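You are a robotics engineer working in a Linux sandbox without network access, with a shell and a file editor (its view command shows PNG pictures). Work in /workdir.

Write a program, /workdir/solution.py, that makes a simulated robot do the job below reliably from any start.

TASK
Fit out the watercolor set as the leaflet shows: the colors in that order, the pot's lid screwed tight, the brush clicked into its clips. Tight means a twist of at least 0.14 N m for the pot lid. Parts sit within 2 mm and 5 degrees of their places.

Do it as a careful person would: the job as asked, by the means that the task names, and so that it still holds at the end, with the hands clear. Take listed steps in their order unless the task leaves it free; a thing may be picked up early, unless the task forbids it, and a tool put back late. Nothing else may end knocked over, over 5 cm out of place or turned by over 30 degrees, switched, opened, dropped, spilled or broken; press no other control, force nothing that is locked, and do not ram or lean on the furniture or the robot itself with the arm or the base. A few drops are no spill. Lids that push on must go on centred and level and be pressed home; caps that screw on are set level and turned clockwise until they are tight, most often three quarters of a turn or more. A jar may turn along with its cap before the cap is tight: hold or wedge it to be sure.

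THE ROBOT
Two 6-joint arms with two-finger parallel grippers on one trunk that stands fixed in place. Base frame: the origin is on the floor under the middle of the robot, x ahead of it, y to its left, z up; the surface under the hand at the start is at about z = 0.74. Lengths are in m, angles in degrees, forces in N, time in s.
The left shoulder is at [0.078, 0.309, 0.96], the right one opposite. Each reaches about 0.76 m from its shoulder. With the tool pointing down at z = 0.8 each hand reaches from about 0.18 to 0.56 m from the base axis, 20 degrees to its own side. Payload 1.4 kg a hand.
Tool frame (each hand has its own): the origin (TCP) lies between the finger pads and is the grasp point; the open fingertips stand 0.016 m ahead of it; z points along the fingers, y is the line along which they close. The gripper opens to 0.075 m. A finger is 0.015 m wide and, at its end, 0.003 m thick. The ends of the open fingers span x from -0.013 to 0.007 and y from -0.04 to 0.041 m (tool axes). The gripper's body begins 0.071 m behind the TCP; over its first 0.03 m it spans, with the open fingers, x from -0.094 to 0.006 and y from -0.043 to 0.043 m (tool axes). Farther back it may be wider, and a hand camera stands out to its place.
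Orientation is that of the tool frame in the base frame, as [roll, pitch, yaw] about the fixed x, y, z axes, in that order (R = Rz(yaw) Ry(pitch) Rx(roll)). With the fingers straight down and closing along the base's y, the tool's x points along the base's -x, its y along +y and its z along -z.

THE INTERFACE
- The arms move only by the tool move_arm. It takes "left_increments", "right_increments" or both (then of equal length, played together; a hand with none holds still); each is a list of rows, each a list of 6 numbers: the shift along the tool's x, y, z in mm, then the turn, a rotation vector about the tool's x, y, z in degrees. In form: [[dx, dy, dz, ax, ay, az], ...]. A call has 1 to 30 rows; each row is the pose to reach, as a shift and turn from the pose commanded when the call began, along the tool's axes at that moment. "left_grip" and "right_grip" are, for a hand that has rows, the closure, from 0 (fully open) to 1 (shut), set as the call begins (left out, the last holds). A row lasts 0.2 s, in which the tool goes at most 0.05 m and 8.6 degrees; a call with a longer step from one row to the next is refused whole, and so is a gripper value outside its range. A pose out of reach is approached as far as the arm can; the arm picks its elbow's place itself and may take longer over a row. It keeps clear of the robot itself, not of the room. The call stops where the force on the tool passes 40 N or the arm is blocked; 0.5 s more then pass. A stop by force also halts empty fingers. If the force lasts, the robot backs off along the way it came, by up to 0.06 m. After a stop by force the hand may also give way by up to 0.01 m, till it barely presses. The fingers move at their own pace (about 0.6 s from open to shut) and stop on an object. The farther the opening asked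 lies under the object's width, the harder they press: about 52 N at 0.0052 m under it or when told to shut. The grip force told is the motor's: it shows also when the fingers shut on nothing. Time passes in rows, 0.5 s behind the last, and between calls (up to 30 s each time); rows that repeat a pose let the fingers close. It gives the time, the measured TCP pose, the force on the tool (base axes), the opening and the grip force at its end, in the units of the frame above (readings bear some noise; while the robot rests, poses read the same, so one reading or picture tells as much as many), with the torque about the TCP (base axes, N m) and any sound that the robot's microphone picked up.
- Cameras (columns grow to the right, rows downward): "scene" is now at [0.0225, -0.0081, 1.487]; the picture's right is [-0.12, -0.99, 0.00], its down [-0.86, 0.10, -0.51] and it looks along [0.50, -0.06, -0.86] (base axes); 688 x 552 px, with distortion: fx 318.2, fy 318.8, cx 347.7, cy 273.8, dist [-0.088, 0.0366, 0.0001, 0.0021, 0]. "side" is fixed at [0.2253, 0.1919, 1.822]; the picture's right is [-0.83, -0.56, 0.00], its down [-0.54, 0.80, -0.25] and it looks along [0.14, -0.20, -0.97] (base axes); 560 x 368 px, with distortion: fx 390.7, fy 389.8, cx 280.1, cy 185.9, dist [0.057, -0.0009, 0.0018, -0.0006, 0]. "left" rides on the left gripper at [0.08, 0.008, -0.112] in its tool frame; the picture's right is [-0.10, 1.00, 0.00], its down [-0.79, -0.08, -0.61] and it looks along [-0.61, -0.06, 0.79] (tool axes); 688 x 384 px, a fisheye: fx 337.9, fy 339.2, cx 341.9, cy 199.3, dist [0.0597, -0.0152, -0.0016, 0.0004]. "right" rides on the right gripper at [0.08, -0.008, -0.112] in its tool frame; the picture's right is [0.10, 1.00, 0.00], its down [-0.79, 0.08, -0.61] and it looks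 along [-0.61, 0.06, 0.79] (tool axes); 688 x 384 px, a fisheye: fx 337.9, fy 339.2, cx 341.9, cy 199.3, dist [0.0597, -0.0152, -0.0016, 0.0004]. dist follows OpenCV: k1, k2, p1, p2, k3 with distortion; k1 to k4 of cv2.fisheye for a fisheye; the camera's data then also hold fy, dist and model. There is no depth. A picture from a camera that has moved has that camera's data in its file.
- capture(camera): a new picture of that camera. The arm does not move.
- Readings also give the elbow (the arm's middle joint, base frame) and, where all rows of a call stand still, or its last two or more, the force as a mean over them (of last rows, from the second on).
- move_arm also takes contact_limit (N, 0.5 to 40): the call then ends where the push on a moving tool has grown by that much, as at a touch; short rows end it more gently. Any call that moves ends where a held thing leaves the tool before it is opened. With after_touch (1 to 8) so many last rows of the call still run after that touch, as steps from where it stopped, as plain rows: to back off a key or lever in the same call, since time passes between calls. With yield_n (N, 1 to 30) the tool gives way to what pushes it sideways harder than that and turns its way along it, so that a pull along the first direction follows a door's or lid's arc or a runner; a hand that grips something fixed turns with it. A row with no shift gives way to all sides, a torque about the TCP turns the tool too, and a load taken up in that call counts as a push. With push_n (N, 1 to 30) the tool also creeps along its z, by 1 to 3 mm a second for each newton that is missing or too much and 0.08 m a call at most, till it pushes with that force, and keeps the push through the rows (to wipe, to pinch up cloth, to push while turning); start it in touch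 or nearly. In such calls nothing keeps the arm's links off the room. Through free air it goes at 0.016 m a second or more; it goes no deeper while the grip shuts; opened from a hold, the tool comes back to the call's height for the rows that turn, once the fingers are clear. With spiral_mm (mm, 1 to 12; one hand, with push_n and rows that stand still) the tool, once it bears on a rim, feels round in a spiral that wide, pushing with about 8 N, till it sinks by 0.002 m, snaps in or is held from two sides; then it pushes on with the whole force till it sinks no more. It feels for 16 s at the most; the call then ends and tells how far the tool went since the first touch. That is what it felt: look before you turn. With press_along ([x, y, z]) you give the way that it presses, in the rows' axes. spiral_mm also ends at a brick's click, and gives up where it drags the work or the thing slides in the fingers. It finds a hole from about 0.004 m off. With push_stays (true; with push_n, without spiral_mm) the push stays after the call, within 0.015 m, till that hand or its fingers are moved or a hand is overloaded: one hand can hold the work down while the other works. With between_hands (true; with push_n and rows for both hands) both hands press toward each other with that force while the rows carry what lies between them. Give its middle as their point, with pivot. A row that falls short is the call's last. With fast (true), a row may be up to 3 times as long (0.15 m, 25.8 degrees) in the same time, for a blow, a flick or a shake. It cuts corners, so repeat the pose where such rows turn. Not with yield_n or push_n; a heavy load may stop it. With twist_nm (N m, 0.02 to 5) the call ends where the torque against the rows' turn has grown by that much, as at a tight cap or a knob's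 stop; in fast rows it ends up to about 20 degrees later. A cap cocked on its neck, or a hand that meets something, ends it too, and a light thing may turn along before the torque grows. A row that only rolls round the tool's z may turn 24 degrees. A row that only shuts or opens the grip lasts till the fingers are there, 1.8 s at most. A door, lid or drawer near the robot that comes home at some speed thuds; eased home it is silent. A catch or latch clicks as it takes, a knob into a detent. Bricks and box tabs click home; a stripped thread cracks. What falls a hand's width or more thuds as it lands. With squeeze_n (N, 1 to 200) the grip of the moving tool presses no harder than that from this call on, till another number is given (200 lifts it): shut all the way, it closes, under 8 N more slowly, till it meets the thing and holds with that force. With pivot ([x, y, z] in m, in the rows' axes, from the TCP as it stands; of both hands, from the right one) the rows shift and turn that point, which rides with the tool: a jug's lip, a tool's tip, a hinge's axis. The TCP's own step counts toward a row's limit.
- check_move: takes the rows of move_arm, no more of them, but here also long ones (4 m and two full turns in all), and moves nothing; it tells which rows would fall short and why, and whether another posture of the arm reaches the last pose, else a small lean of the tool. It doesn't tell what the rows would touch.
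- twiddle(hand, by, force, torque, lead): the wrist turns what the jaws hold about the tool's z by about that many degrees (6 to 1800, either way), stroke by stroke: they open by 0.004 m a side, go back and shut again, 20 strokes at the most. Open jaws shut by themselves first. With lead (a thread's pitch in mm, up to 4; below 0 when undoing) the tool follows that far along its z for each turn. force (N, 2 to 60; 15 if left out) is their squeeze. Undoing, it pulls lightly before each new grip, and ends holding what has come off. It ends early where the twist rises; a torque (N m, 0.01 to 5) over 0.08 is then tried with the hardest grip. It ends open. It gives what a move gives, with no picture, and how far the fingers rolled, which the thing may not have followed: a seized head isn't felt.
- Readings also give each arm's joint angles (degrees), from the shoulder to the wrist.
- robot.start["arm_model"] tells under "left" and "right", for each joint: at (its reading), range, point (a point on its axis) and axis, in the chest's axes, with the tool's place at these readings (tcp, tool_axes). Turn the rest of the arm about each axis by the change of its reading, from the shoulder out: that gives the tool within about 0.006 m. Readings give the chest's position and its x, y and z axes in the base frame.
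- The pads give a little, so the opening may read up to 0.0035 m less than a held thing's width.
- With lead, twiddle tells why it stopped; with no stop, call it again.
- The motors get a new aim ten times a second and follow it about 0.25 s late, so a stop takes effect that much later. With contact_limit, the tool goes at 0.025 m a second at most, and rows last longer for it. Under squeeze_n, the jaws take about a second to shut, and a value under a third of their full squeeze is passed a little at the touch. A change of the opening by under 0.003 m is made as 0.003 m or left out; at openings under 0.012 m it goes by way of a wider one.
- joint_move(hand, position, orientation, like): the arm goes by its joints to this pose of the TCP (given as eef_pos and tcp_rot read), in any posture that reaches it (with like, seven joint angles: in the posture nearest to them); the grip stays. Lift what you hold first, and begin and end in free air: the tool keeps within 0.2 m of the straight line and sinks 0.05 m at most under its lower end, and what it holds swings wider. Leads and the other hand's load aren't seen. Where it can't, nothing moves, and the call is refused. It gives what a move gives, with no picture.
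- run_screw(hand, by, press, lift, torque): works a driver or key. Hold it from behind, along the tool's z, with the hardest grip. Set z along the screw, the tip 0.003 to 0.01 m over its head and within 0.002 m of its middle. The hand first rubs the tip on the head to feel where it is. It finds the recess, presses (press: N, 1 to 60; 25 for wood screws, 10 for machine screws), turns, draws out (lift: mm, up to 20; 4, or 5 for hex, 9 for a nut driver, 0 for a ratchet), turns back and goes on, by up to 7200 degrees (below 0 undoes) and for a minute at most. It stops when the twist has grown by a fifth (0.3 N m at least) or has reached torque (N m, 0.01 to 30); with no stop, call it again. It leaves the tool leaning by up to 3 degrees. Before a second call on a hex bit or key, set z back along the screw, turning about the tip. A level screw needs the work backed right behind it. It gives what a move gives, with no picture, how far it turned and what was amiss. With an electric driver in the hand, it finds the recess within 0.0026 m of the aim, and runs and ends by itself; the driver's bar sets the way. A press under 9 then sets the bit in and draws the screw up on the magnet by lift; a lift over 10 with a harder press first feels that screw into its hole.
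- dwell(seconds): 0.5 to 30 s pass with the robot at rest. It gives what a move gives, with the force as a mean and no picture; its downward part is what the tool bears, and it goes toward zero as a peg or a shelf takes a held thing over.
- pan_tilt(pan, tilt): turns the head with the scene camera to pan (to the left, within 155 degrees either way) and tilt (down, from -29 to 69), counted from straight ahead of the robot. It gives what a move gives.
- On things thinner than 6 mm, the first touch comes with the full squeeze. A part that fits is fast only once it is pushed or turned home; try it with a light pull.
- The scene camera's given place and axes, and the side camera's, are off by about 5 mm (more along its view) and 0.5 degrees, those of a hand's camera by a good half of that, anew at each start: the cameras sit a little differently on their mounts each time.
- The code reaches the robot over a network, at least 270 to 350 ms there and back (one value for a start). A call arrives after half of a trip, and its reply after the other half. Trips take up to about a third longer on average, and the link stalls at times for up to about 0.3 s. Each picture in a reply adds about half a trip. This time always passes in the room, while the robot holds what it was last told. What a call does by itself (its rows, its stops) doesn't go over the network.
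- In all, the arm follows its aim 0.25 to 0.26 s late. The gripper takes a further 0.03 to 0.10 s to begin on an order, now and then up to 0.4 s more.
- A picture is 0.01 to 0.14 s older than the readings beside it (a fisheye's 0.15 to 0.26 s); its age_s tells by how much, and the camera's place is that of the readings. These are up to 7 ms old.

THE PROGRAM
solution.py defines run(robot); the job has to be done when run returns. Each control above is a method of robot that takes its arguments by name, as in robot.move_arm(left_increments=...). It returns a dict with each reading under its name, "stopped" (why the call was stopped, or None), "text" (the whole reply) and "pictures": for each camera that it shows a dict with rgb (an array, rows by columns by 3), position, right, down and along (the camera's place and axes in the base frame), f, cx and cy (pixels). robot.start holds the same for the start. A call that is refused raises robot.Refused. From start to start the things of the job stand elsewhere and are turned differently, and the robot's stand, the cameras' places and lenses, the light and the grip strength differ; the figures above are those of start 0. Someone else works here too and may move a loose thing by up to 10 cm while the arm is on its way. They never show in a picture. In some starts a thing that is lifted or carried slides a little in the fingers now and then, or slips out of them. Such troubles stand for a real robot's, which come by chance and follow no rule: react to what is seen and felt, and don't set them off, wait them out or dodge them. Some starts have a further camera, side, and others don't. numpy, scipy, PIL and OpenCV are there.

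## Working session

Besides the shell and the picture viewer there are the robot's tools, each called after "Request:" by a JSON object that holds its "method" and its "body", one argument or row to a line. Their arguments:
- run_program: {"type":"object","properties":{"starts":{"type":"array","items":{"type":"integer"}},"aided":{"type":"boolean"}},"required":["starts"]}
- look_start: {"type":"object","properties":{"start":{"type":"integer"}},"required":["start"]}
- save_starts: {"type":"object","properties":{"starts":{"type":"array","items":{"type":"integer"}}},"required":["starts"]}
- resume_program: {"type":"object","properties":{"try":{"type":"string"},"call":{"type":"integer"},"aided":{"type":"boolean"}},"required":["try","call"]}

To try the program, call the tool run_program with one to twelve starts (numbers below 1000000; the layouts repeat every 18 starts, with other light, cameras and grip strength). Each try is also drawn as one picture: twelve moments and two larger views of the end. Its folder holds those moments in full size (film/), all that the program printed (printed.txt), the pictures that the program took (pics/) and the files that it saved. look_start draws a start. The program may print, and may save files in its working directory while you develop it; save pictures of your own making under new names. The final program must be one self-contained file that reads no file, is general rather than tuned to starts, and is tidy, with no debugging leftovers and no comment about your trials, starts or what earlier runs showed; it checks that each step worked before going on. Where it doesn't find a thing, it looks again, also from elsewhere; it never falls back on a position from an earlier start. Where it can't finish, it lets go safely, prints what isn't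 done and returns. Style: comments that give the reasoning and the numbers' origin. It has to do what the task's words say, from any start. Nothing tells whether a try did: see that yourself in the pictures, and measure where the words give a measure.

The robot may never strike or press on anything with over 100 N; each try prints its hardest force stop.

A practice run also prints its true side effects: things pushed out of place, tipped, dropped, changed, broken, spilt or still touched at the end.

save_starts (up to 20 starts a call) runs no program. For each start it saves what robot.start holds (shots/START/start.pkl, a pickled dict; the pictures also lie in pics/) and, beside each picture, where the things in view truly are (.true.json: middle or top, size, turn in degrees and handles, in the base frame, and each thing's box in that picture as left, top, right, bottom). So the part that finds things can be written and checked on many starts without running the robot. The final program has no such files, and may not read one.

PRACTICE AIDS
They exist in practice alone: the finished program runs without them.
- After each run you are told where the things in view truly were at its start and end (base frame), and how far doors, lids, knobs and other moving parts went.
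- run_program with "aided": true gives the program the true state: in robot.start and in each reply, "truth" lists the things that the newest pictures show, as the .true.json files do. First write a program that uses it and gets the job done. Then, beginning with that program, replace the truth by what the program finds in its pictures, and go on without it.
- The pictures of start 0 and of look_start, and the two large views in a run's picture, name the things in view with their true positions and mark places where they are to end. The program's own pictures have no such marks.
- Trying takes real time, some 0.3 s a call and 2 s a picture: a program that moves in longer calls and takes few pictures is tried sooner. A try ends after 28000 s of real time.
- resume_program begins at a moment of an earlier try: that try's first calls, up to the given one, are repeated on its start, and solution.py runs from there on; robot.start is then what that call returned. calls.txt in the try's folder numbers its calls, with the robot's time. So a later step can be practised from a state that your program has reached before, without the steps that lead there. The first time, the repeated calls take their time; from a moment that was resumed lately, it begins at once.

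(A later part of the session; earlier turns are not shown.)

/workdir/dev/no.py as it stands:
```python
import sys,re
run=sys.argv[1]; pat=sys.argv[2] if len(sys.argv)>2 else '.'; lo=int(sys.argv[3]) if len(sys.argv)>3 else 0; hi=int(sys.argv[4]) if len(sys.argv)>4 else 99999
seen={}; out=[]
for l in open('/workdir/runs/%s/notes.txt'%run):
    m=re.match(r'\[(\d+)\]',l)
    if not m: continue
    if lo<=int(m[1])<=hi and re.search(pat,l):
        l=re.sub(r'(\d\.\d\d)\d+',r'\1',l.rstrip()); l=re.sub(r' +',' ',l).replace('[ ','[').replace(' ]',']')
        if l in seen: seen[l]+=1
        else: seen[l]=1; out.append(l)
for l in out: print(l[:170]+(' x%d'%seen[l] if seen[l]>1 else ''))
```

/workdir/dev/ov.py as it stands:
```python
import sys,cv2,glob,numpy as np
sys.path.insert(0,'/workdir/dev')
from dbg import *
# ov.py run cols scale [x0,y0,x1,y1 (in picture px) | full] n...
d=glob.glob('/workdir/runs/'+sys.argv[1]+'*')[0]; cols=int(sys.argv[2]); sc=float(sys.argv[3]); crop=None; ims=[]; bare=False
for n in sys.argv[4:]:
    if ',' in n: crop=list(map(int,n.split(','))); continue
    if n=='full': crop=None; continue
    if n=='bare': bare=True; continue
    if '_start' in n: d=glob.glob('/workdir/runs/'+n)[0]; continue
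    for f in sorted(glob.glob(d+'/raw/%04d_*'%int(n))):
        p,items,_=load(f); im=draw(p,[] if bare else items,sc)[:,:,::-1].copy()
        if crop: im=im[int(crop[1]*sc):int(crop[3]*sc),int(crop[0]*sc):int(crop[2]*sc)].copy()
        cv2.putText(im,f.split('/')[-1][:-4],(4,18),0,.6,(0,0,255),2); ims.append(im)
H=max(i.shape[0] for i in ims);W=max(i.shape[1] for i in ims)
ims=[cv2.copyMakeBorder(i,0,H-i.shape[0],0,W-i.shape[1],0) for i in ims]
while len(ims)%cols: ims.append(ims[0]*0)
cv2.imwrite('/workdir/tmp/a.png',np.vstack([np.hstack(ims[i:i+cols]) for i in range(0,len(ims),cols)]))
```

```bash
cd /workdir && for r in 37 39 41 42 43 44 47 52; do echo == $r; python dev/no.py 027_start$r "in clips|TRUE brush|press.*snap|brush doesn|hold of the brush|JUDGE brush" | cut -c1-120; done | head -120
```

```text
== 37
[712] in clips 0.55 0.0 [-0.4 0.1 -0.4] [0.6 -0.1 -0.5] False
[712] TRUE brush [0.3 0.4 1.] tilt 11 yaw 0.0 [0.76, 0.77]
[715] press 20 [-6.3, -2.1, 17.5] snap [-1.8 0. -4.]
[717] TRUE brush [-0.7 0.4 1.] tilt 11 yaw 0.0 [0.76, 0.77]
[724] JUDGE brush seated 0.67/0.75 wrong 0 0.36 free 0.69/0.78 [-1.1 0.4 0. 0.1 -0.2 -0.] [-1.1 0.5 -0. 0.2 -0.2 0.]
[724] TRUE brush [-0.7 0.4 1.] tilt 11 yaw 0.0 [0.76, 0.77]
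[733] JUDGE brush seated 0.67/0.79 wrong 0 0.71 free 0.68/0.80 [0.5 -0.2 0.3 0.1 0.5 -0.] [0.1 0. 0.2 0.1 0.1 -0.]
[733] TRUE brush [-0.7 0.4 1.] tilt 11 yaw 0.0 [0.76, 0.77]
== 39
[636] in clips 0.53 0.0 [-0.7 -1.4 1.] [1.1 1.1 3.8] False
[636] TRUE brush [3.7 0.9 2.] tilt 1 yaw 0.0 [0.76, 0.77]
[642] in clips 0.54 0.0 [3. 0.1 -2.7] [0.4 -0.5 -1.2] False
[642] TRUE brush [1.6 0.4 9.] tilt 2 yaw 0.0 [0.77, 0.78]
[680] in clips 0.48 0.0 [2.2 -0.9 1.] [-0. -0.3 5.9] False
[680] TRUE brush [0.5 4.7 6.] tilt 1 yaw 0.0 [0.76, 0.77]
[685] in clips 0.55 0.0 [-0.4 -0.5 -0.4] [1.9 1.6 -0.3] False
[685] TRUE brush [4.5 -0.3 1.] tilt 1 yaw 0.0 [0.76, 0.77]
[690] TRUE brush [4.5 -0.3 1.] tilt 0 yaw 0.0 [0.76, 0.77]
[697] in clips 0.55 1.5 [0.5 -4.3 -1.] [3.2 1.8 2.3] False
[697] TRUE brush [2.1 -1.8 8.] tilt 1 yaw 0.0 [0.77, 0.78]
[703] in clips 0.34 1.5 [3.8 -2.1 -7.8] [1.1 1.9 6.4] False
[703] TRUE brush [2.4 -0.8 18.] tilt 3 yaw 0.0 [0.78, 0.79]
[733] in clips 0.62 0.0 [0.5 0.9 1.1] [-0.9 -1.3 0.4] False
[733] TRUE brush [-0.4 0.8 2.] tilt 1 yaw 0.0 [0.76, 0.77]
[740] in clips 0.66 0.0 [4.2 -2.8 -1.4] [1.2 1.4 5.9] False
[740] TRUE brush [1.9 -2.8 8.] tilt 3 yaw 0.0 [0.77, 0.78]
[744] in clips 0.64 0.0 [2.2 -0.8 0.8] [1.2 -0.6 4.3] False
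[744] TRUE brush [0.2 -1.4 5.] tilt 2 yaw 0.0 [0.76, 0.77]
[745] press 10 [0.5, 0.8, 8.9] snap [-0.8 -3. -5.5]
[747] TRUE brush [0.4 -0.4 1.] tilt 2 yaw 0.0 [0.76, 0.77]
[755] JUDGE brush seated 0.62/0.70 wrong 0 0.41 free 0.61/0.67 [-1.3 -0.3 -0.2 -0.2 -0.1 0.] [-0.5 0.1 0.4 -0.2 0.1 -0.]
[755] TRUE brush [0.6 0.6 1.] tilt 2 yaw 0.0 [0.76, 0.77]
[765] JUDGE brush seated 0.61/0.79 wrong 0 0.60 free 0.62/0.81 [-0.6 0.1 -0.7 -0.1 0.2 0.] [-0.7 0. -0.7 -0. 0.1 -0.]
[765] TRUE brush [0.6 0.6 1.] tilt 2 yaw 0.0 [0.76, 0.77]
== 41
[586] in clips 0.58 0.0 [-0.6 0.3 0.5] [-0.3 -1.1 -0.3] False
[586] TRUE brush [0.4 -0.4 1.] tilt 7 yaw 0.0 [0.76, 0.77]
[588] press 15 [0.7, 0.0, 15.8] snap [0.9 -1. -2.3]
[590] TRUE brush [-0.6 -0.3 1.] tilt 7 yaw 0.0 [0.76, 0.77]
[597] JUDGE brush seated 0.68/0.71 wrong 0 0.35 free 0.67/0.68 [-1.7 -0.1 0.3 0.4 -0.1 -0.] [-1.2 0.2 0.4 0.4 0. 0.]
[597] TRUE brush [-0.6 -0.3 1.] tilt 7 yaw 0.0 [0.76, 0.77]
[610] JUDGE brush seated 0.67/0.76 wrong 0 0.55 free 0.70/0.78 [0.3 0.6 -0.1 0.2 0.1 -0.] [0.1 0.6 -0.1 0.2 0. 0.]
[610] TRUE brush [-0.6 -0.3 1.] tilt 7 yaw 0.0 [0.76, 0.77]
== 42
[654] in clips 0.51 0.0 [-0.9 0.6 0.5] [-1.4 0.1 -2.9] False
[654] TRUE brush [-3.3 -0.1 3.] tilt 11 yaw 0.0 [0.76, 0.77]
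[659] TRUE brush [-4.3 -0.2 1.] tilt 11 yaw 0.0 [0.76, 0.77]
[663] in clips 0.54 1.5 [-1. -2. 1.1] [-2.8 -1.1 2.3] False
[663] TRUE brush [-6. -2.4 6.] tilt 12 yaw 0.0 [0.76, 0.78]
[670] in clips 0.50 1.5 [-0.9 0.6 1.1] [-1.1 0.1 -3.6] False
[670] TRUE brush [-6.3 -0.5 2.] tilt 11 yaw 0.0 [0.76, 0.77]
[675] in clips 0.55 1.5 [-0.3 -1.9 0.] [-1.6 -1.7 1.9] False
[675] TRUE brush [-6. -2.4 6.] tilt 12 yaw 0.0 [0.76, 0.78]
[680] TRUE brush [-6.3 -0.5 1.] tilt 9 yaw 0.0 [0.76, 0.77]
[685] in clips 0.49 -1.5 [-1.4 0.3 4.6] [-2.1 -0.5 -2.1] False
[685] TRUE brush [-5.3 -0.3 3.] tilt 9 yaw 0.0 [0.76, 0.77]
[692] in clips 0.53 -1.5 [-1.6 -2.2 -2.2] [-0.2 -0.1 0.2] False
[692] TRUE brush [0.1 -2.7 6.] tilt 9 yaw 0.0 [0.76, 0.78]
[696] in clips 0.51 -1.5 [-1.6 -0.6 0.7] [-0.6 -0.5 -2.3] False
[696] TRUE brush [-3.2 -1.1 5.] tilt 9 yaw 0.0 [0.76, 0.77]
[701] TRUE brush [-4.3 -0.2 1.] tilt 9 yaw 0.0 [0.76, 0.77]
[706] in clips 0.50 0.7 [1.5 1.4 0.3] [-0.9 0.6 0.3] False
[706] TRUE brush [-5.4 0.7 9.] tilt 9 yaw 0.0 [0.77, 0.78]
[711] TRUE brush [-8.4 0.3 3.] tilt 9 yaw 0.0 [0.76, 0.77]
[716] in clips 0.53 -0.7 [-1.9 -1.4 0.3] [0.1 -0.3 -1.1] False
[716] TRUE brush [-3. -2.1 5.] tilt 11 yaw 0.0 [0.76, 0.78]
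[721] TRUE brush [-3.3 -0.1 2.] tilt 11 yaw 0.0 [0.76, 0.77]
[722] TROUBLE the brush doesn't click into its clips
[762] TROUBLE the fingers don't get hold of the brush
[781] in clips 0.47 0.0 [-1.4 0.3 -0.9] [0.4 0. -1.8] False
[781] TRUE brush [-3.2 -1.1 3.] tilt 79 yaw 0.0 [0.76, 0.77]
[785] in clips 0.48 0.0 [-1.4 -0. 0.8] [0.3 0.7 -1.9] False
[785] TRUE brush [-3.3 -0.1 2.] tilt 78 yaw 0.0 [0.76, 0.77]
[790] TRUE brush [-3.3 -0.1 1.] tilt 79 yaw 0.0 [0.76, 0.77]
[795] in clips 0.48 1.5 [-0.3 2. -0.6] [-0.2 1.3 -0.8] False
[795] TRUE brush [-5.4 0.7 5.] tilt 80 yaw 0.0 [0.76, 0.78]
[800] TRUE brush [-7.4 0.4 1.] tilt 80 yaw 0.0 [0.76, 0.77]
[807] in clips 0.48 -1.5 [-1.3 0.5 3.3] [-1. 0.5 -2.7] False
[807] TRUE brush [-3.3 -0.1 1.] tilt 78 yaw 0.0 [0.76, 0.77]
[814] in clips 0.46 -1.5 [-1.6 0.6 -1.] [0.2 0.8 -2.7] True
[814] TRUE brush [-0.2 -0.7 1.] tilt 78 yaw 0.0 [0.76, 0.77]
[817] TRUE brush [-0.2 -0.7 1.] tilt 78 yaw 0.0 [0.76, 0.77]
[824] JUDGE brush seated 0.56/0.63 wrong 0 0.33 free 0.57/0.66 [-1.5 0.3 -0.3 -0.6 0.7 -0.] [-1.7 0.1 -0.3 0.1 0.2 0.]
[824] TRUE brush [-0.2 -0.7 1.] tilt 78 yaw 0.0 [0.76, 0.77]
[834] JUDGE brush seated 0.68/0.74 wrong 0 0.70 free 0.69/0.77 [0.5 -0.6 0. -0.4 0.5 -0.] [-0.4 -0.5 -0.2 -0.4 0.1 -0.]
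[834] TRUE brush [-0.2 -0.7 1.] tilt 78 yaw 0.0 [0.76, 0.77]
== 43
[674] in clips 0.60 0.0 [-0.3 -0.6 -0.7] [0.5 1.3 0.2] False
[674] TRUE brush [-0.3 -0.4 2.] tilt 12 yaw 0.0 [0.76, 0.77]
[677] press 20 [2.1, 0.7, 18.2] snap [-1.4 0.1 -3.8]
[679] TRUE brush [-0.4 0.6 1.] tilt 12 yaw 0.0 [0.76, 0.77]
[686] JUDGE brush seated 0.67/0.78 wrong 0 0.49 free 0.70/0.81 [-0.9 0.4 0.1 0.4 -0.1 0.] [-0.9 0.4 0.1 0.4 -0.2 0.]
[686] TRUE brush [-0.4 0.6 1.] tilt 12 yaw 0.0 [0.76, 0.77]
[695] JUDGE brush seated 0.62/0.81 wrong 0 0.77 free 0.67/0.81 [0.1 0.2 0.4 -0.4 1.6 0.] [-0.3 0.2 0.5 -0.3 0.2 0.]
[695] TRUE brush [-0.4 0.6 1.] tilt 12 yaw 0.0 [0.76, 0.77]
== 44
[646] in clips 0.61 0.0 [-0.5 -0.2 0.3] [0. 0.8 -0.9] False
[646] TRUE brush [-0.3 0.3 1.] tilt 17 yaw 1.0 [0.76, 0.77]
[647] press 10 [0.1, 0.4, 8.6] snap [-1. -0.5 -1.4]
[649] TRUE brush [-0.3 0.3 1.] tilt 17 yaw 1.0 [0.76, 0.77]
[656] JUDGE brush seated 0.67/0.73 wrong 0 0.39 free 0.68/0.75 [-0.9 0.7 0.2 0.4 -0.8 0.] [-0.9 0.7 0.1 0.5 -0.7 0.]
[656] TRUE brush [-0.3 0.3 1.] tilt 17 yaw 1.0 [0.76, 0.77]
[665] JUDGE brush seated 0.66/0.81 wrong 0 0.71 free 0.67/0.76 [-1.1 -0.5 -0.2 -0.2 0.1 0.] [-0.9 -0.5 -0.2 -0.2 0.1 0.]
[665] TRUE brush [-0.3 0.3 1.] tilt 17 yaw 1.0 [0.76, 0.77]
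== 47
[492] in clips 0.61 0.0 [-1.2 -0.4 -0.8] [-0.4 0.1 -0.6] False
[492] TRUE brush [0.4 -0.4 1.] tilt 9 yaw 0.0 [0.76, 0.77]
[494] press 15 [-0.3, -0.4, 12.2] snap [-1. -0.6 -1.2]
[496] TRUE brush [0.4 -0.4 1.] tilt 9 yaw 0.0 [0.76, 0.77]
[503] JUDGE brush seated 0.63/0.75 wrong 0 0.46 free 0.63/0.75 [-1.4 0.3 -0.2 -0.3 -0.1 -0.] [-1.2 0.2 -0.2 -0.3 -0.1 0.
[503] TRUE brush [0.4 -0.4 1.] tilt 9 yaw 0.0 [0.76, 0.77]
[512] JUDGE brush seated 0.67/0.80 wrong 0 0.75 free 0.65/0.72 [-0.4 -0.2 -0.1 -0.1 0.5 -0.] [-0.5 0. -0.1 0.1 0.2 -0.]
[512] TRUE brush [0.4 -0.4 1.] tilt 9 yaw 0.0 [0.76, 0.77]
== 52
[837] in clips 0.57 0.0 [1.3 2.1 1.2] [2. 0.8 2.] False
[837] TRUE brush [-0.4 1.6 5.] tilt 8 yaw 1.0 [0.76, 0.77]
[841] in clips 0.56 0.0 [-0.8 0. 0.] [-0. -0. -1.6] False
[841] TRUE brush [0.5 -0.5 1.] tilt 8 yaw 1.0 [0.76, 0.77]
[844] press 20 [-0.4, 0.3, 18.2] snap [-1.1 0.3 -4.1]
```

```bash
cd /workdir && python dev/no.py 027_start39 "sight|PLAN|in clips|TROUBLE" 622 745 | cut -c1-110; python dev/ov.py 027_start39 2 1.3 642 703 027_start48 749 027_start42 654
```

```text
[632] sight 0.83/113 [4.2 -1.4 -2.3 0.7 -0.6 -0.2]
[636] sight 0.78/98 [2.9 -2.3 4. -3.5 -0.2 0.1]
[636] in clips 0.53 0.0 [-0.7 -1.4 1.] [1.1 1.1 3.8] False
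[642] sight 0.87/110 [1.7 -1.2 -0.1 0.9 -0.2 0.1]
[642] in clips 0.54 0.0 [3. 0.1 -2.7] [0.4 -0.5 -1.2] False
[650] sight 0.76/100 [3. -3.2 4.6 -3.6 -0.3 0.1]
[650] TROUBLE the block doesn't show where it was
[662] PLAN brush right w 10 lean 0 10 cost 1.3 last
[674] sight 0.84/111 [4.5 -1.4 -2.2 0.6 -0.5 -0.]
[680] sight 0.58/98 [5.8 -1.3 -3.1 -0.9 -0.3 -0.1]
[680] in clips 0.48 0.0 [2.2 -0.9 1.] [-0. -0.3 5.9] False
[685] sight 0.79/110 [4.7 -2.3 1.5 -0.9 -0.3 0.]
[685] in clips 0.55 0.0 [-0.4 -0.5 -0.4] [1.9 1.6 -0.3] False
[697] sight 0.80/114 [3.2 -2.6 3.9 -3.3 -0.2 -0.]
[697] in clips 0.55 1.5 [0.5 -4.3 -1.] [3.2 1.8 2.3] False
[703] sight 0.87/118 [0.7 -1.8 -0. 1.1 -0.2 -0.]
[703] in clips 0.34 1.5 [3.8 -2.1 -7.8] [1.1 1.9 6.4] False
[704] TROUBLE out of reach
[711] PLAN brush right w 10 lean 14 14 cost 1.0 last
[727] sight 0.90/130 [0.1 -0.9 -0.2 1. -0. 0.1]
[733] sight 0.91/117 [0.1 -0.7 -0.6 0.7 0.1 0.1]
[733] in clips 0.62 0.0 [0.5 0.9 1.1] [-0.9 -1.3 0.4] False
[740] sight 0.91/120 [-0.2 -0.1 -1.1 0.9 -0.1 0.1]
[740] in clips 0.66 0.0 [4.2 -2.8 -1.4] [1.2 1.4 5.9] False
[744] sight 0.90/120 [-0.3 -0.9 -0.7 0.9 0. 0.1]
[744] in clips 0.64 0.0 [2.2 -0.8 0.8] [1.2 -0.6 4.3] False
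```

View /workdir/tmp/a.png

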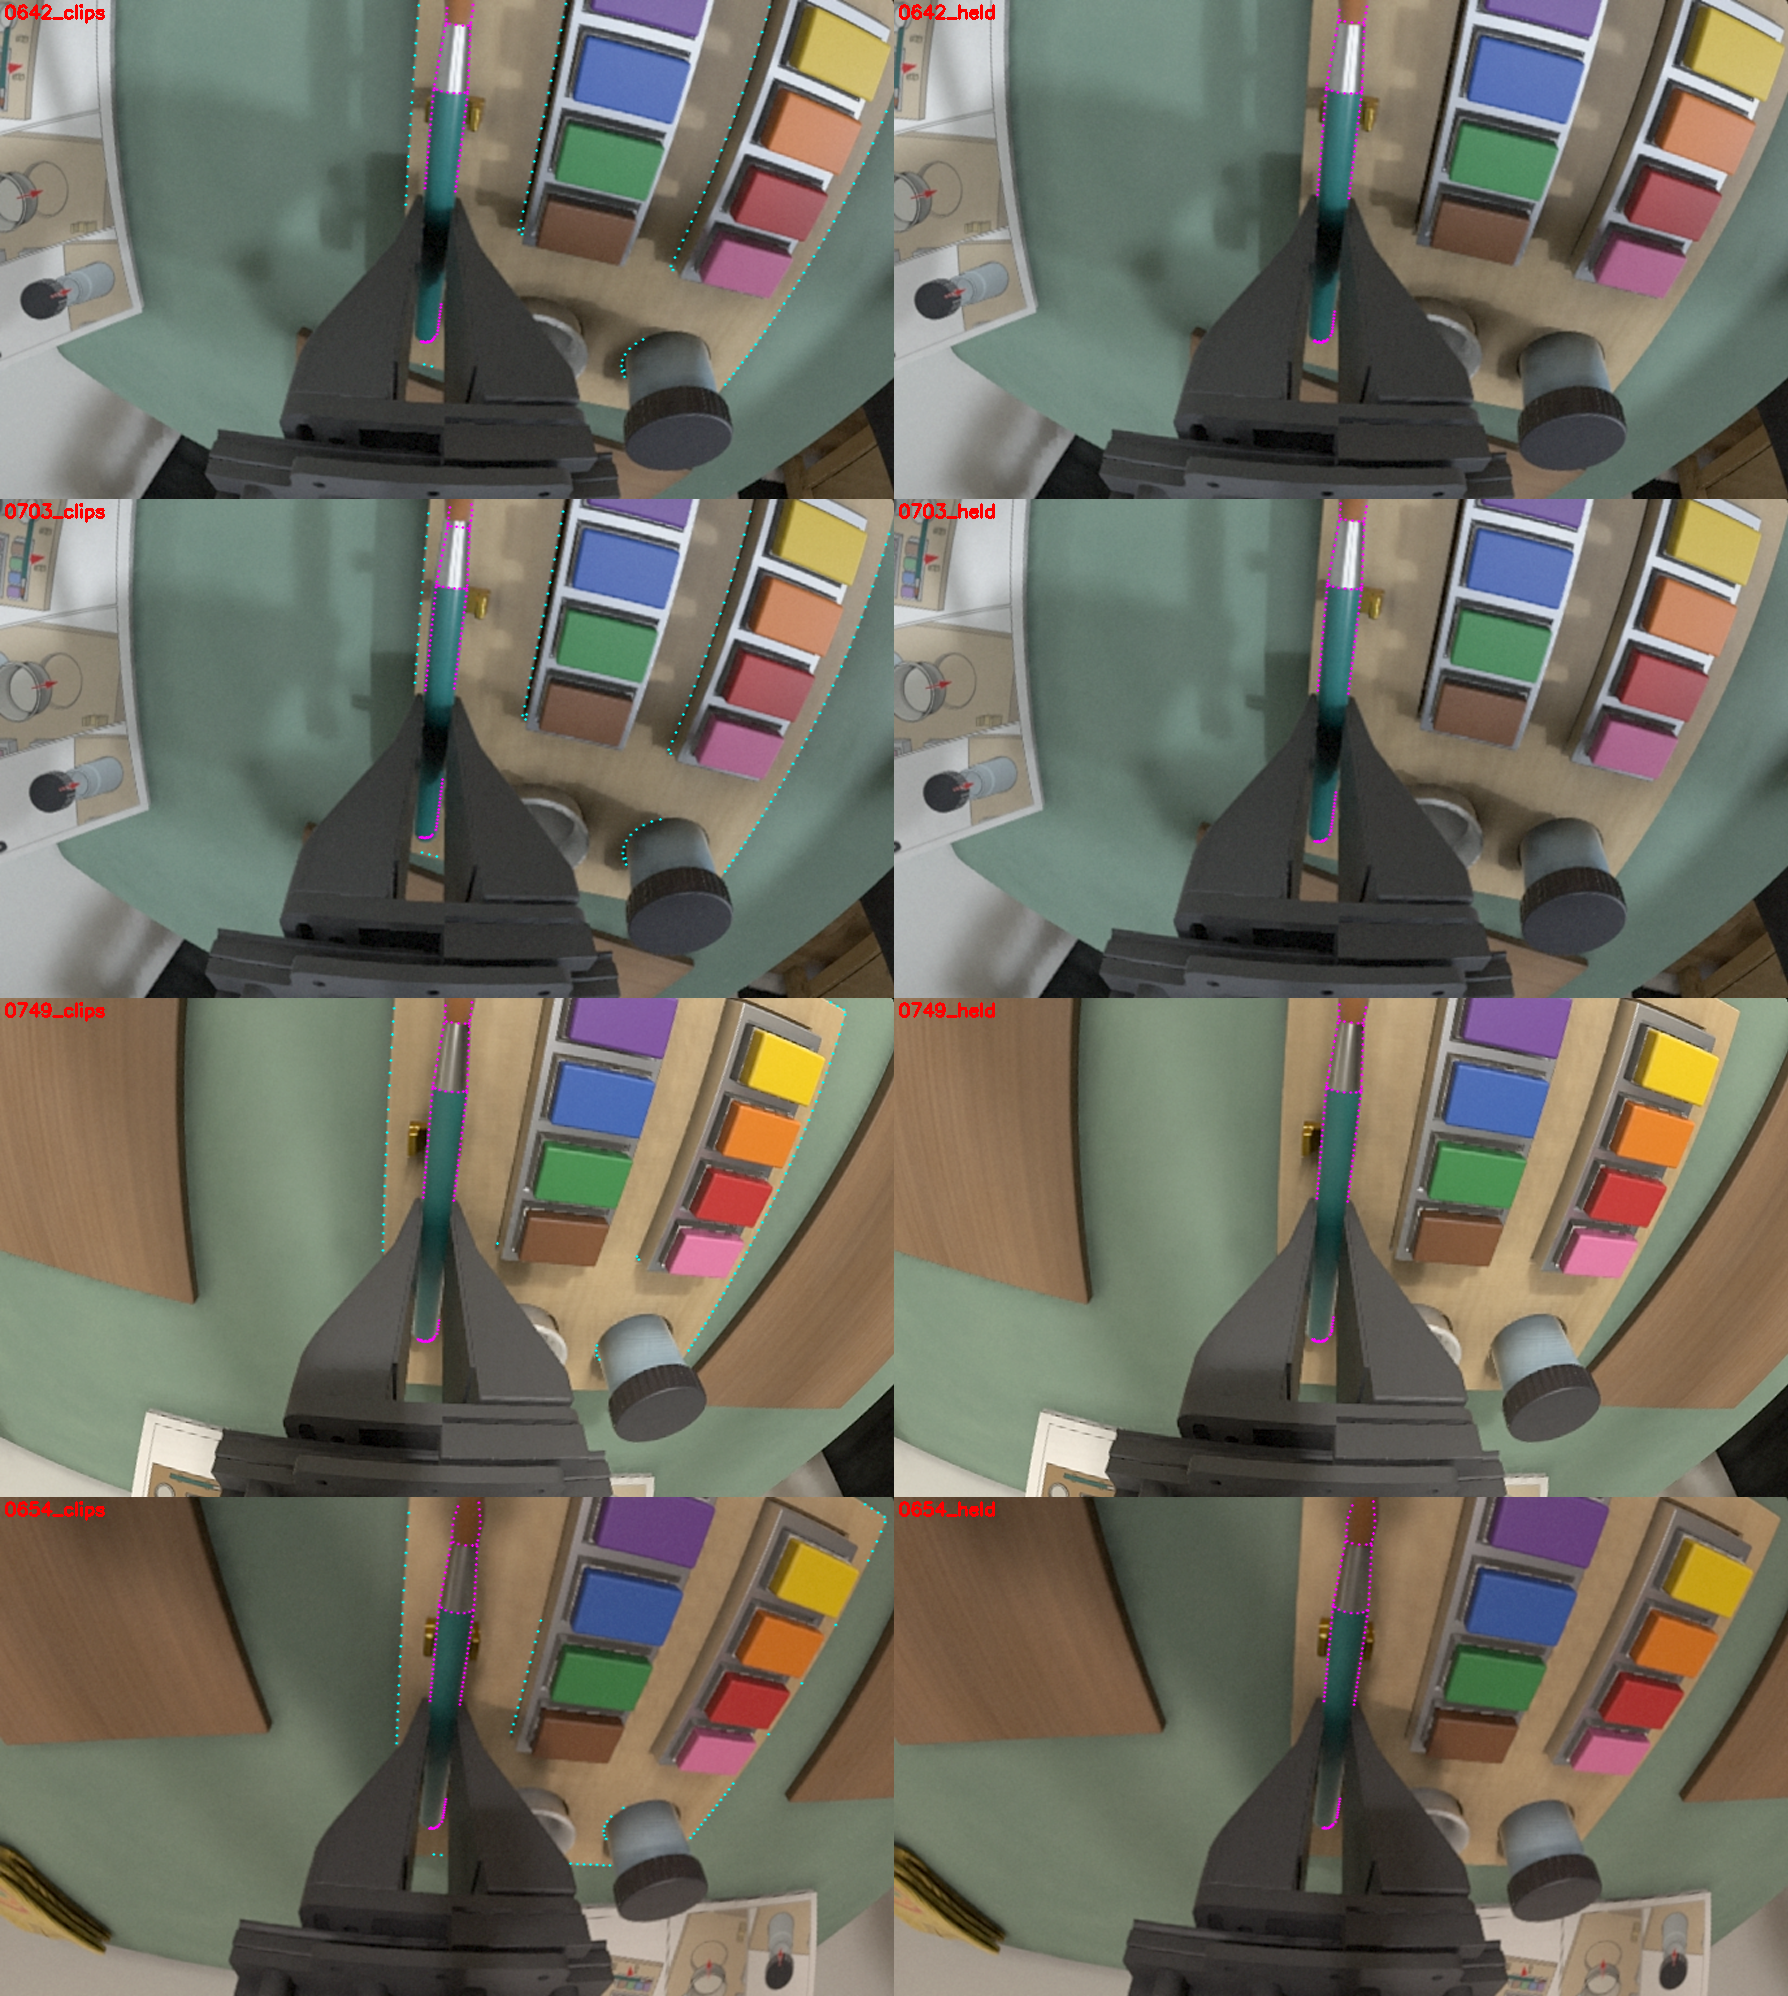

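```bash
cd /workdir && cat src/p2_shape.py; sed -n '/^def block_in_view/,/^def [a-z]/p' src/p4_find.py
```

```text
# ----------------------------------------------------------------------------
# Shapes: the edges that a camera sees, and the solids that hide and obstruct
# ----------------------------------------------------------------------------

class Solid:
    """The convex hull of some corners."""

    def __init__(self, corners):
        self.corners = np.asarray(corners, float)
        hull = ConvexHull(self.corners)
        self.planes = np.unique(hull.equations.round(6), axis=0)
        ends = self.corners[hull.simplices]
        steps = np.linspace(0, 1, 4)[:, None, None, None]
        self.outline = (ends + steps * (np.roll(ends, 1, 1) - ends)).reshape(-1, 3)

    def distance(self, points):
        """How far points lie outside the solid's farthest face; below 0 within it."""
        return (points @ self.planes[:, :3].T + self.planes[:, 3]).max(-1)

    def hides(self, eye, points, margin):
        """Does the line of sight pass through the solid, grown by margin, before it gets to the point?"""
        at_eye = eye @ self.planes[:, :3].T + self.planes[:, 3] - margin
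        at_point = points @ self.planes[:, :3].T + self.planes[:, 3] - margin
        fall = at_eye - at_point
        crossing = at_eye / np.where(np.abs(fall) < 1e-9, 1e-9, fall)
        enter = np.where(fall > -1e-9, crossing, 0).max(-1)
        leave = np.where(fall <= -1e-9, crossing, 1).min(-1)
        return enter < leave


def box(x, y, z):
    """A box from three ranges in mm."""
    return Solid(np.array([(a, b, c) for a in x for b in y for c in z]) * MM)


def drum(*rings):
    """A round solid about z from (radius, z) pairs in mm."""
    a = np.arange(16) * np.pi / 8
    return Solid(np.vstack([np.c_[r * np.cos(a), r * np.sin(a), 0 * a + z] for r, z in rings]) * MM)


class Shape:
    """A thing's model. Edges are sampled as points, each with its direction and its two faces."""

    OPEN = (0, 0, 0, 1, 1, 0)

    def __init__(self, *solids):
        self.solids = list(solids)
        self.screens = []           # solids that hide some of the thing's own edges
        self.samples = []
        self.cones = []

    def edge(self, points, along, wings, normals, kind, window=OPEN):
        """wings reach from the edge across each face. kind is 1 for a ridge, -1 for a groove and 0 for
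        a soft bend, seen only in outline. An edge in a hollow is seen through window: its middle,
        half sizes and whether it is round."""
        columns = [points, along, *wings, *normals, [kind], window]
        self.samples.append(np.hstack([np.broadcast_to(c, (len(points), np.shape(c)[-1])) for c in columns]))

    def sweep(self, profile, kinds, half=None, centre=(0, 0), step=2.5):
        """Carries a profile of (outward, z) pairs round an axis, or round a rectangle of the given half
        sizes (all mm). The profile runs up the outside, inward over the top and down into any hollow.
        kinds has a sign for each of its bends: ^ ridge, v groove or change of colour, ~ soft, . unseen."""
        profile, centre = np.array(profile, float), np.r_[centre, 0.0]
        runs = unit(np.diff(profile, axis=0))
        for i, kind in enumerate(kinds, 1):
            if kind == ".":
                continue
            r, z = profile[i]
            base, out = self.ring(r, half, step)
            window = self.OPEN
            rim = np.flatnonzero(profile[:i, 1] == profile[:i, 1].max())[-1]
            if z < profile[rim, 1] - 0.5:
                size = profile[rim, 0] + np.array(half or (0, 0))
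                window = np.r_[np.r_[centre + UP * profile[rim, 1], size] * MM, half is None]
            wings = [(out * dr + UP * dz) * MM for dr, dz in profile[[i - 1, i + 1]] - profile[i]]
            normals = [out * dz - UP * dr for dr, dz in runs[i - 1:i + 1]]
            self.edge((centre + base + UP * z) * MM, np.cross(UP, out), wings, normals, "v~^".index(kind) - 1, window)
        for (r0, z0), (r1, z1) in zip(profile, profile[1:]):
            if z1 - z0 < 4:
                continue
            share = (np.arange(int((z1 - z0) / step) + 1) + 0.5) / (int((z1 - z0) / step) + 1)
            r, z = r0 + share * (r1 - r0), z0 + share * (z1 - z0)
            if half is None:
                for side in (-1, 1):
                    self.cones += [(a * MM, b * MM, (r1 - r0) / (z1 - z0), side) for a, b in zip(r, z)]
                continue
            for sx, sy in ((1, 1), (1, -1), (-1, 1), (-1, -1)):
                self.edge((centre + np.c_[sx * (half[0] + r), sy * (half[1] + r), z]) * MM, UP,
                          [(0, -2 * sy * half[1] * MM, 0), (-2 * sx * half[0] * MM, 0, 0)],
                          [(sx, 0, 0), (0, sy, 0)], 1)
        return self

    @staticmethod
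    def ring(r, half, step):
        """Points round a circle or a rectangle, and the outward direction at each."""
        if half is None:
            a = np.linspace(0, 2 * np.pi, max(8, int(2 * np.pi * r / step)), endpoint=False)
            out = np.c_[np.cos(a), np.sin(a), 0 * a]
            return out * r, out
        points, outs = [], []
        for axis, sign in ((0, 1), (1, 1), (0, -1), (1, -1)):
            out, reach = np.eye(3)[axis] * sign, half[1 - axis] + r - 1.5
            places = np.linspace(-reach, reach, int(2 * reach / step) + 1)
            points.append(out * (half[axis] + r) + places[:, None] * np.cross(UP, out))
            outs.append(np.tile(out, (len(places), 1)))
        return np.vstack(points), np.vstack(outs)

    @cached_property
    def table(self):
        return np.vstack(self.samples)

    def edges(self, eye, stride=1):
        """The edge points, their directions and whether each shows from the eye (or from each of many)."""
        table = self.table[::stride]
        points, along, kind, window = table[:, 0:3], table[:, 3:6], table[:, 18], table[:, 19:]
        sight = eye[..., None, :] - points
        first, second = ((sight * table[:, k:k + 3]).sum(-1) > 0 for k in (12, 15))
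        shown = np.where(kind > 0, first | second, np.where(kind < 0, first & second, first != second))
        rise = (window[:, 2] - points[:, 2]) / np.maximum(sight[..., 2], 1e-6)
        through = np.abs(points[:, :2] + rise[..., None] * sight[..., :2] - window[:, :2]) / window[:, 3:5]
        shown &= (window[:, 2] == 0) | (np.where(window[:, 5] > 0, np.hypot(*np.moveaxis(through, -1, 0)),
                                                 through.max(-1)) < 0.96)
        points, along = np.broadcast_to(points, sight.shape), np.broadcast_to(along, sight.shape)
        if self.cones:
            # A cone's outline lies where the line of sight grazes it.
            r, z, slope, side = np.array(self.cones)[::stride].T
            x, y, height = (eye[..., k, None] for k in range(3))
            cosine = (r + slope * (height - z)) / (np.hypot(x, y) + 1e-9)
            a = np.arctan2(y, x) + side * np.arccos(np.clip(cosine, -1, 1))
            points = np.concatenate([points, np.stack([r * np.cos(a), r * np.sin(a), z + 0 * a], -1)], -2)
            along = np.concatenate([along, unit(np.stack([slope * np.cos(a), slope * np.sin(a), 1 + 0 * a], -1))], -2)
            shown = np.concatenate([shown, np.abs(cosine) < 0.8], -1)
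        return points, along, shown


# ----------------------------------------------------------------------------
# Fitting shapes to pictures
# ----------------------------------------------------------------------------

def edge_pixels(picture, T, points, along):
    """The pixels of edge points of a thing at T (camera's frame), and the edge's normal at each."""
    pixels = picture.pixels(apply(T, points))
    way = unit(picture.pixels(apply(T, points + 0.1 * MM * along)) - pixels)
    return pixels, np.stack([-way[..., 1], way[..., 0]], -1)


def likeness(shape, poses, picture, blur=1.0, stride=2):
    """For each of many poses, how well the picture's edges run along the shape's (-1 to 1)."""
    grain = cv2.GaussianBlur(picture.grain, (0, 0), blur) * picture.open_view[..., None]
    scores = []
    for batch in np.array_split(inv(picture.T) @ poses, len(poses) // 500 + 1):
        points, along, shown = shape.edges(inv(batch)[:, :3, 3], stride)
        pixels, normal = edge_pixels(picture, batch, points, along)
        found = sample(grain, pixels) * picture.shows(pixels)[..., None]
        match = found[..., 0] * (2 * normal[..., 0] ** 2 - 1) + found[..., 1] * 2 * normal[..., 0] * normal[..., 1]
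        scores.append((match * shown).sum(-1) / (shown.sum(-1) + 1))
    return np.concatenate(scores)


def find_edges(shape, T, picture, radius, screens):
    """Looks across each visible edge of a thing at T for the picture's edge, within radius pixels.
    Returns the edge points, the pixels found, the normals there, the contrasts and the weights."""
    seen = inv(picture.T) @ T
    eye = inv(seen)[:3, 3]
    points, along, shown = shape.edges(eye)
    pixels, normal = edge_pixels(picture, seen, points, along)
    shown = shown & picture.shows(pixels)

    # An edge beside a face that shows only 1 to 3 pixels wide blurs into its neighbour.
    weight = np.ones(len(points))
    table, count = shape.table, len(shape.table)
    for wing, face in ((6, 12), (9, 15)):
        across = picture.pixels(apply(seen, table[:, :3] + table[:, wing:wing + 3])) - pixels[:count]
        width = np.abs((across * normal[:count]).sum(-1))
        facing = ((eye - table[:, :3]) * table[:, face:face + 3]).sum(-1) > 0
        weight[:count][facing & (width > 0.8) & (width < 2.8) & (table[:, 18] != 0)] = 0.25

    others = [(inv(seen) @ where, solid) for where, solid in picture.robot]
    others += [(inv(T) @ where, solid) for where, solid in screens] + [(np.eye(4), s) for s in shape.screens]
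    for where, solid in others:
        back = inv(where)
        shown[shown] = ~solid.hides(apply(back, eye), apply(back, points[shown]), 0.8 * MM)
    points, pixels, normal, weight = points[shown], pixels[shown], normal[shown], weight[shown]
    if not len(points):
        return points, pixels, normal, weight, weight

    steps = np.arange(-radius - 1, radius + 1.1, 0.5)
    beside = np.array([-1.5, 0, 1.5])[:, None, None, None] * (normal[:, None, ::-1] * [1, -1])
    profile = sample(picture.smooth, pixels[:, None] + steps[:, None] * normal[:, None] + beside,
                     cv2.INTER_CUBIC).mean(0)
    contrast = np.linalg.norm(profile[:, :-2] - profile[:, 2:], axis=-1) / (profile.mean((1, 2))[:, None] + 10)
    steps = steps[1:-1]
    peak = np.pad((contrast[:, 1:-1] >= contrast[:, :-2]) & (contrast[:, 1:-1] > contrast[:, 2:]), ((0, 0), (1, 1)))
    best = np.clip((peak * np.sqrt(contrast) * np.exp(-0.5 * (steps / (0.7 * radius)) ** 2)).argmax(1), 1, len(steps) - 2)
    rows = np.arange(len(best))
    before, top, after = (contrast[rows, best + k] for k in (-1, 0, 1))
    offset = steps[best] + np.clip(0.25 * (before - after) / np.minimum(before - 2 * top + after, -1e-9), -0.5, 0.5)
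    return points, pixels + offset[:, None] * normal, normal, top * peak[rows, best], weight


STEADY = sigmas(0.01, 0.01)


class Fit:
    """Fits a shape's pose to its edges in several pictures.

    prior is a pose and its information matrix (for twists in the thing's frame). Each picture's
    camera may be off by wobble; the pose that results is the one that suits the last picture.
    support is the share of visible edge points that have an edge within a pixel, seen their number."""

    def __init__(self, shape, T, pictures, prior, radii=(5, 3, 2, 2), screens=(), wobble=sigmas(0.7, 0.15)):
        count = len(pictures)
        slack = np.zeros((count, 6))
        for radius in radii:
            found = [find_edges(shape, T @ from_twist(s), p, radius, screens) for p, s in zip(pictures, slack)]
            for _ in range(3):
                A = np.diag(np.r_[np.zeros(6), np.tile(wobble ** -2.0, count)])
                A[:6, :6] = prior[1]
                b = -A @ np.r_[to_twist(inv(prior[0]) @ T), slack.ravel()]
                self.hits = []
                for i, (picture, (points, pixels, normal, contrast, weight)) in enumerate(zip(pictures, found)):
                    seen = inv(picture.T) @ T @ from_twist(slack[i])
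                    nudged = apply(seen, points + 0.01 * MM * np.r_[[np.zeros(3)], np.eye(3)][:, None])
                    miss = ((picture.pixels(nudged) - pixels) * normal).sum(-1)
                    slope = (miss[1:] - miss[0]).T / (0.01 * MM)
                    J, miss = np.c_[slope, np.cross(points, slope)], miss[0]
                    # Neighbouring points share their errors, hence the generous 0.8 pixels.
                    clear = np.clip(contrast / 0.08 - 0.3, 0, 1)
                    w = weight * clear / (1 + (miss / max(0.4, radius / 4)) ** 2) / 0.8 ** 2
                    for one in (0, 6 + 6 * i):
                        b[one:one + 6] -= J.T @ (w * miss)
                        for other in (0, 6 + 6 * i):
                            A[one:one + 6, other:other + 6] += J.T @ (w[:, None] * J)
                    self.hits.append((weight @ (clear * np.exp(-0.5 * (miss / 0.7) ** 2)), weight.sum()))
                step = np.linalg.solve(A, b)
                T, slack = T @ from_twist(step[:6]), slack + step[6:].reshape(-1, 6)
        self.T = T @ from_twist(slack[-1])
        last = np.c_[np.eye(6), np.zeros((6, 6 * count - 6)), np.eye(6)]
        self.spread = last @ inv(A) @ last.T
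        good, self.seen = np.sum(self.hits, 0)
        self.support = good / (self.seen + 5)
        self.last_support = self.hits[-1][0] / (self.hits[-1][1] + 3)


def loosely(T, shift_mm=30, turn_deg=30):
    """A prior round a pose."""
    return T, np.diag(sigmas(shift_mm, turn_deg) ** -2.0)


def grid(*axes):
    """Every combination of the values of the axes, one to a row."""
    return np.stack(np.meshgrid(*axes, indexing="ij"), -1).reshape(-1, len(axes))


def block_in_view(picture, T, doubt, screens=()):
    """Fits the block, thought to be at T, in a hand's picture whose direction is off by up to doubt degrees."""
    turns = rad(grid(*(np.arange(-doubt, doubt + 0.1, step) for step in (1, 1, 2))))
    poses = picture.T @ np.array([from_twist(np.r_[0, 0, 0, v]) for v in turns]) @ inv(picture.T) @ T
    fits = [Fit(BLOCK, guess, [picture], loosely(guess, 20, 4), (10, 7, 5, 3, 2, 2), screens, STEADY)
            for guess in best_poses(poses, likeness(BLOCK, poses, picture, blur=3, stride=3), 3)]
    return max(fits, key=lambda f: f.support)


def lens_from_fingers(lens, views):
```

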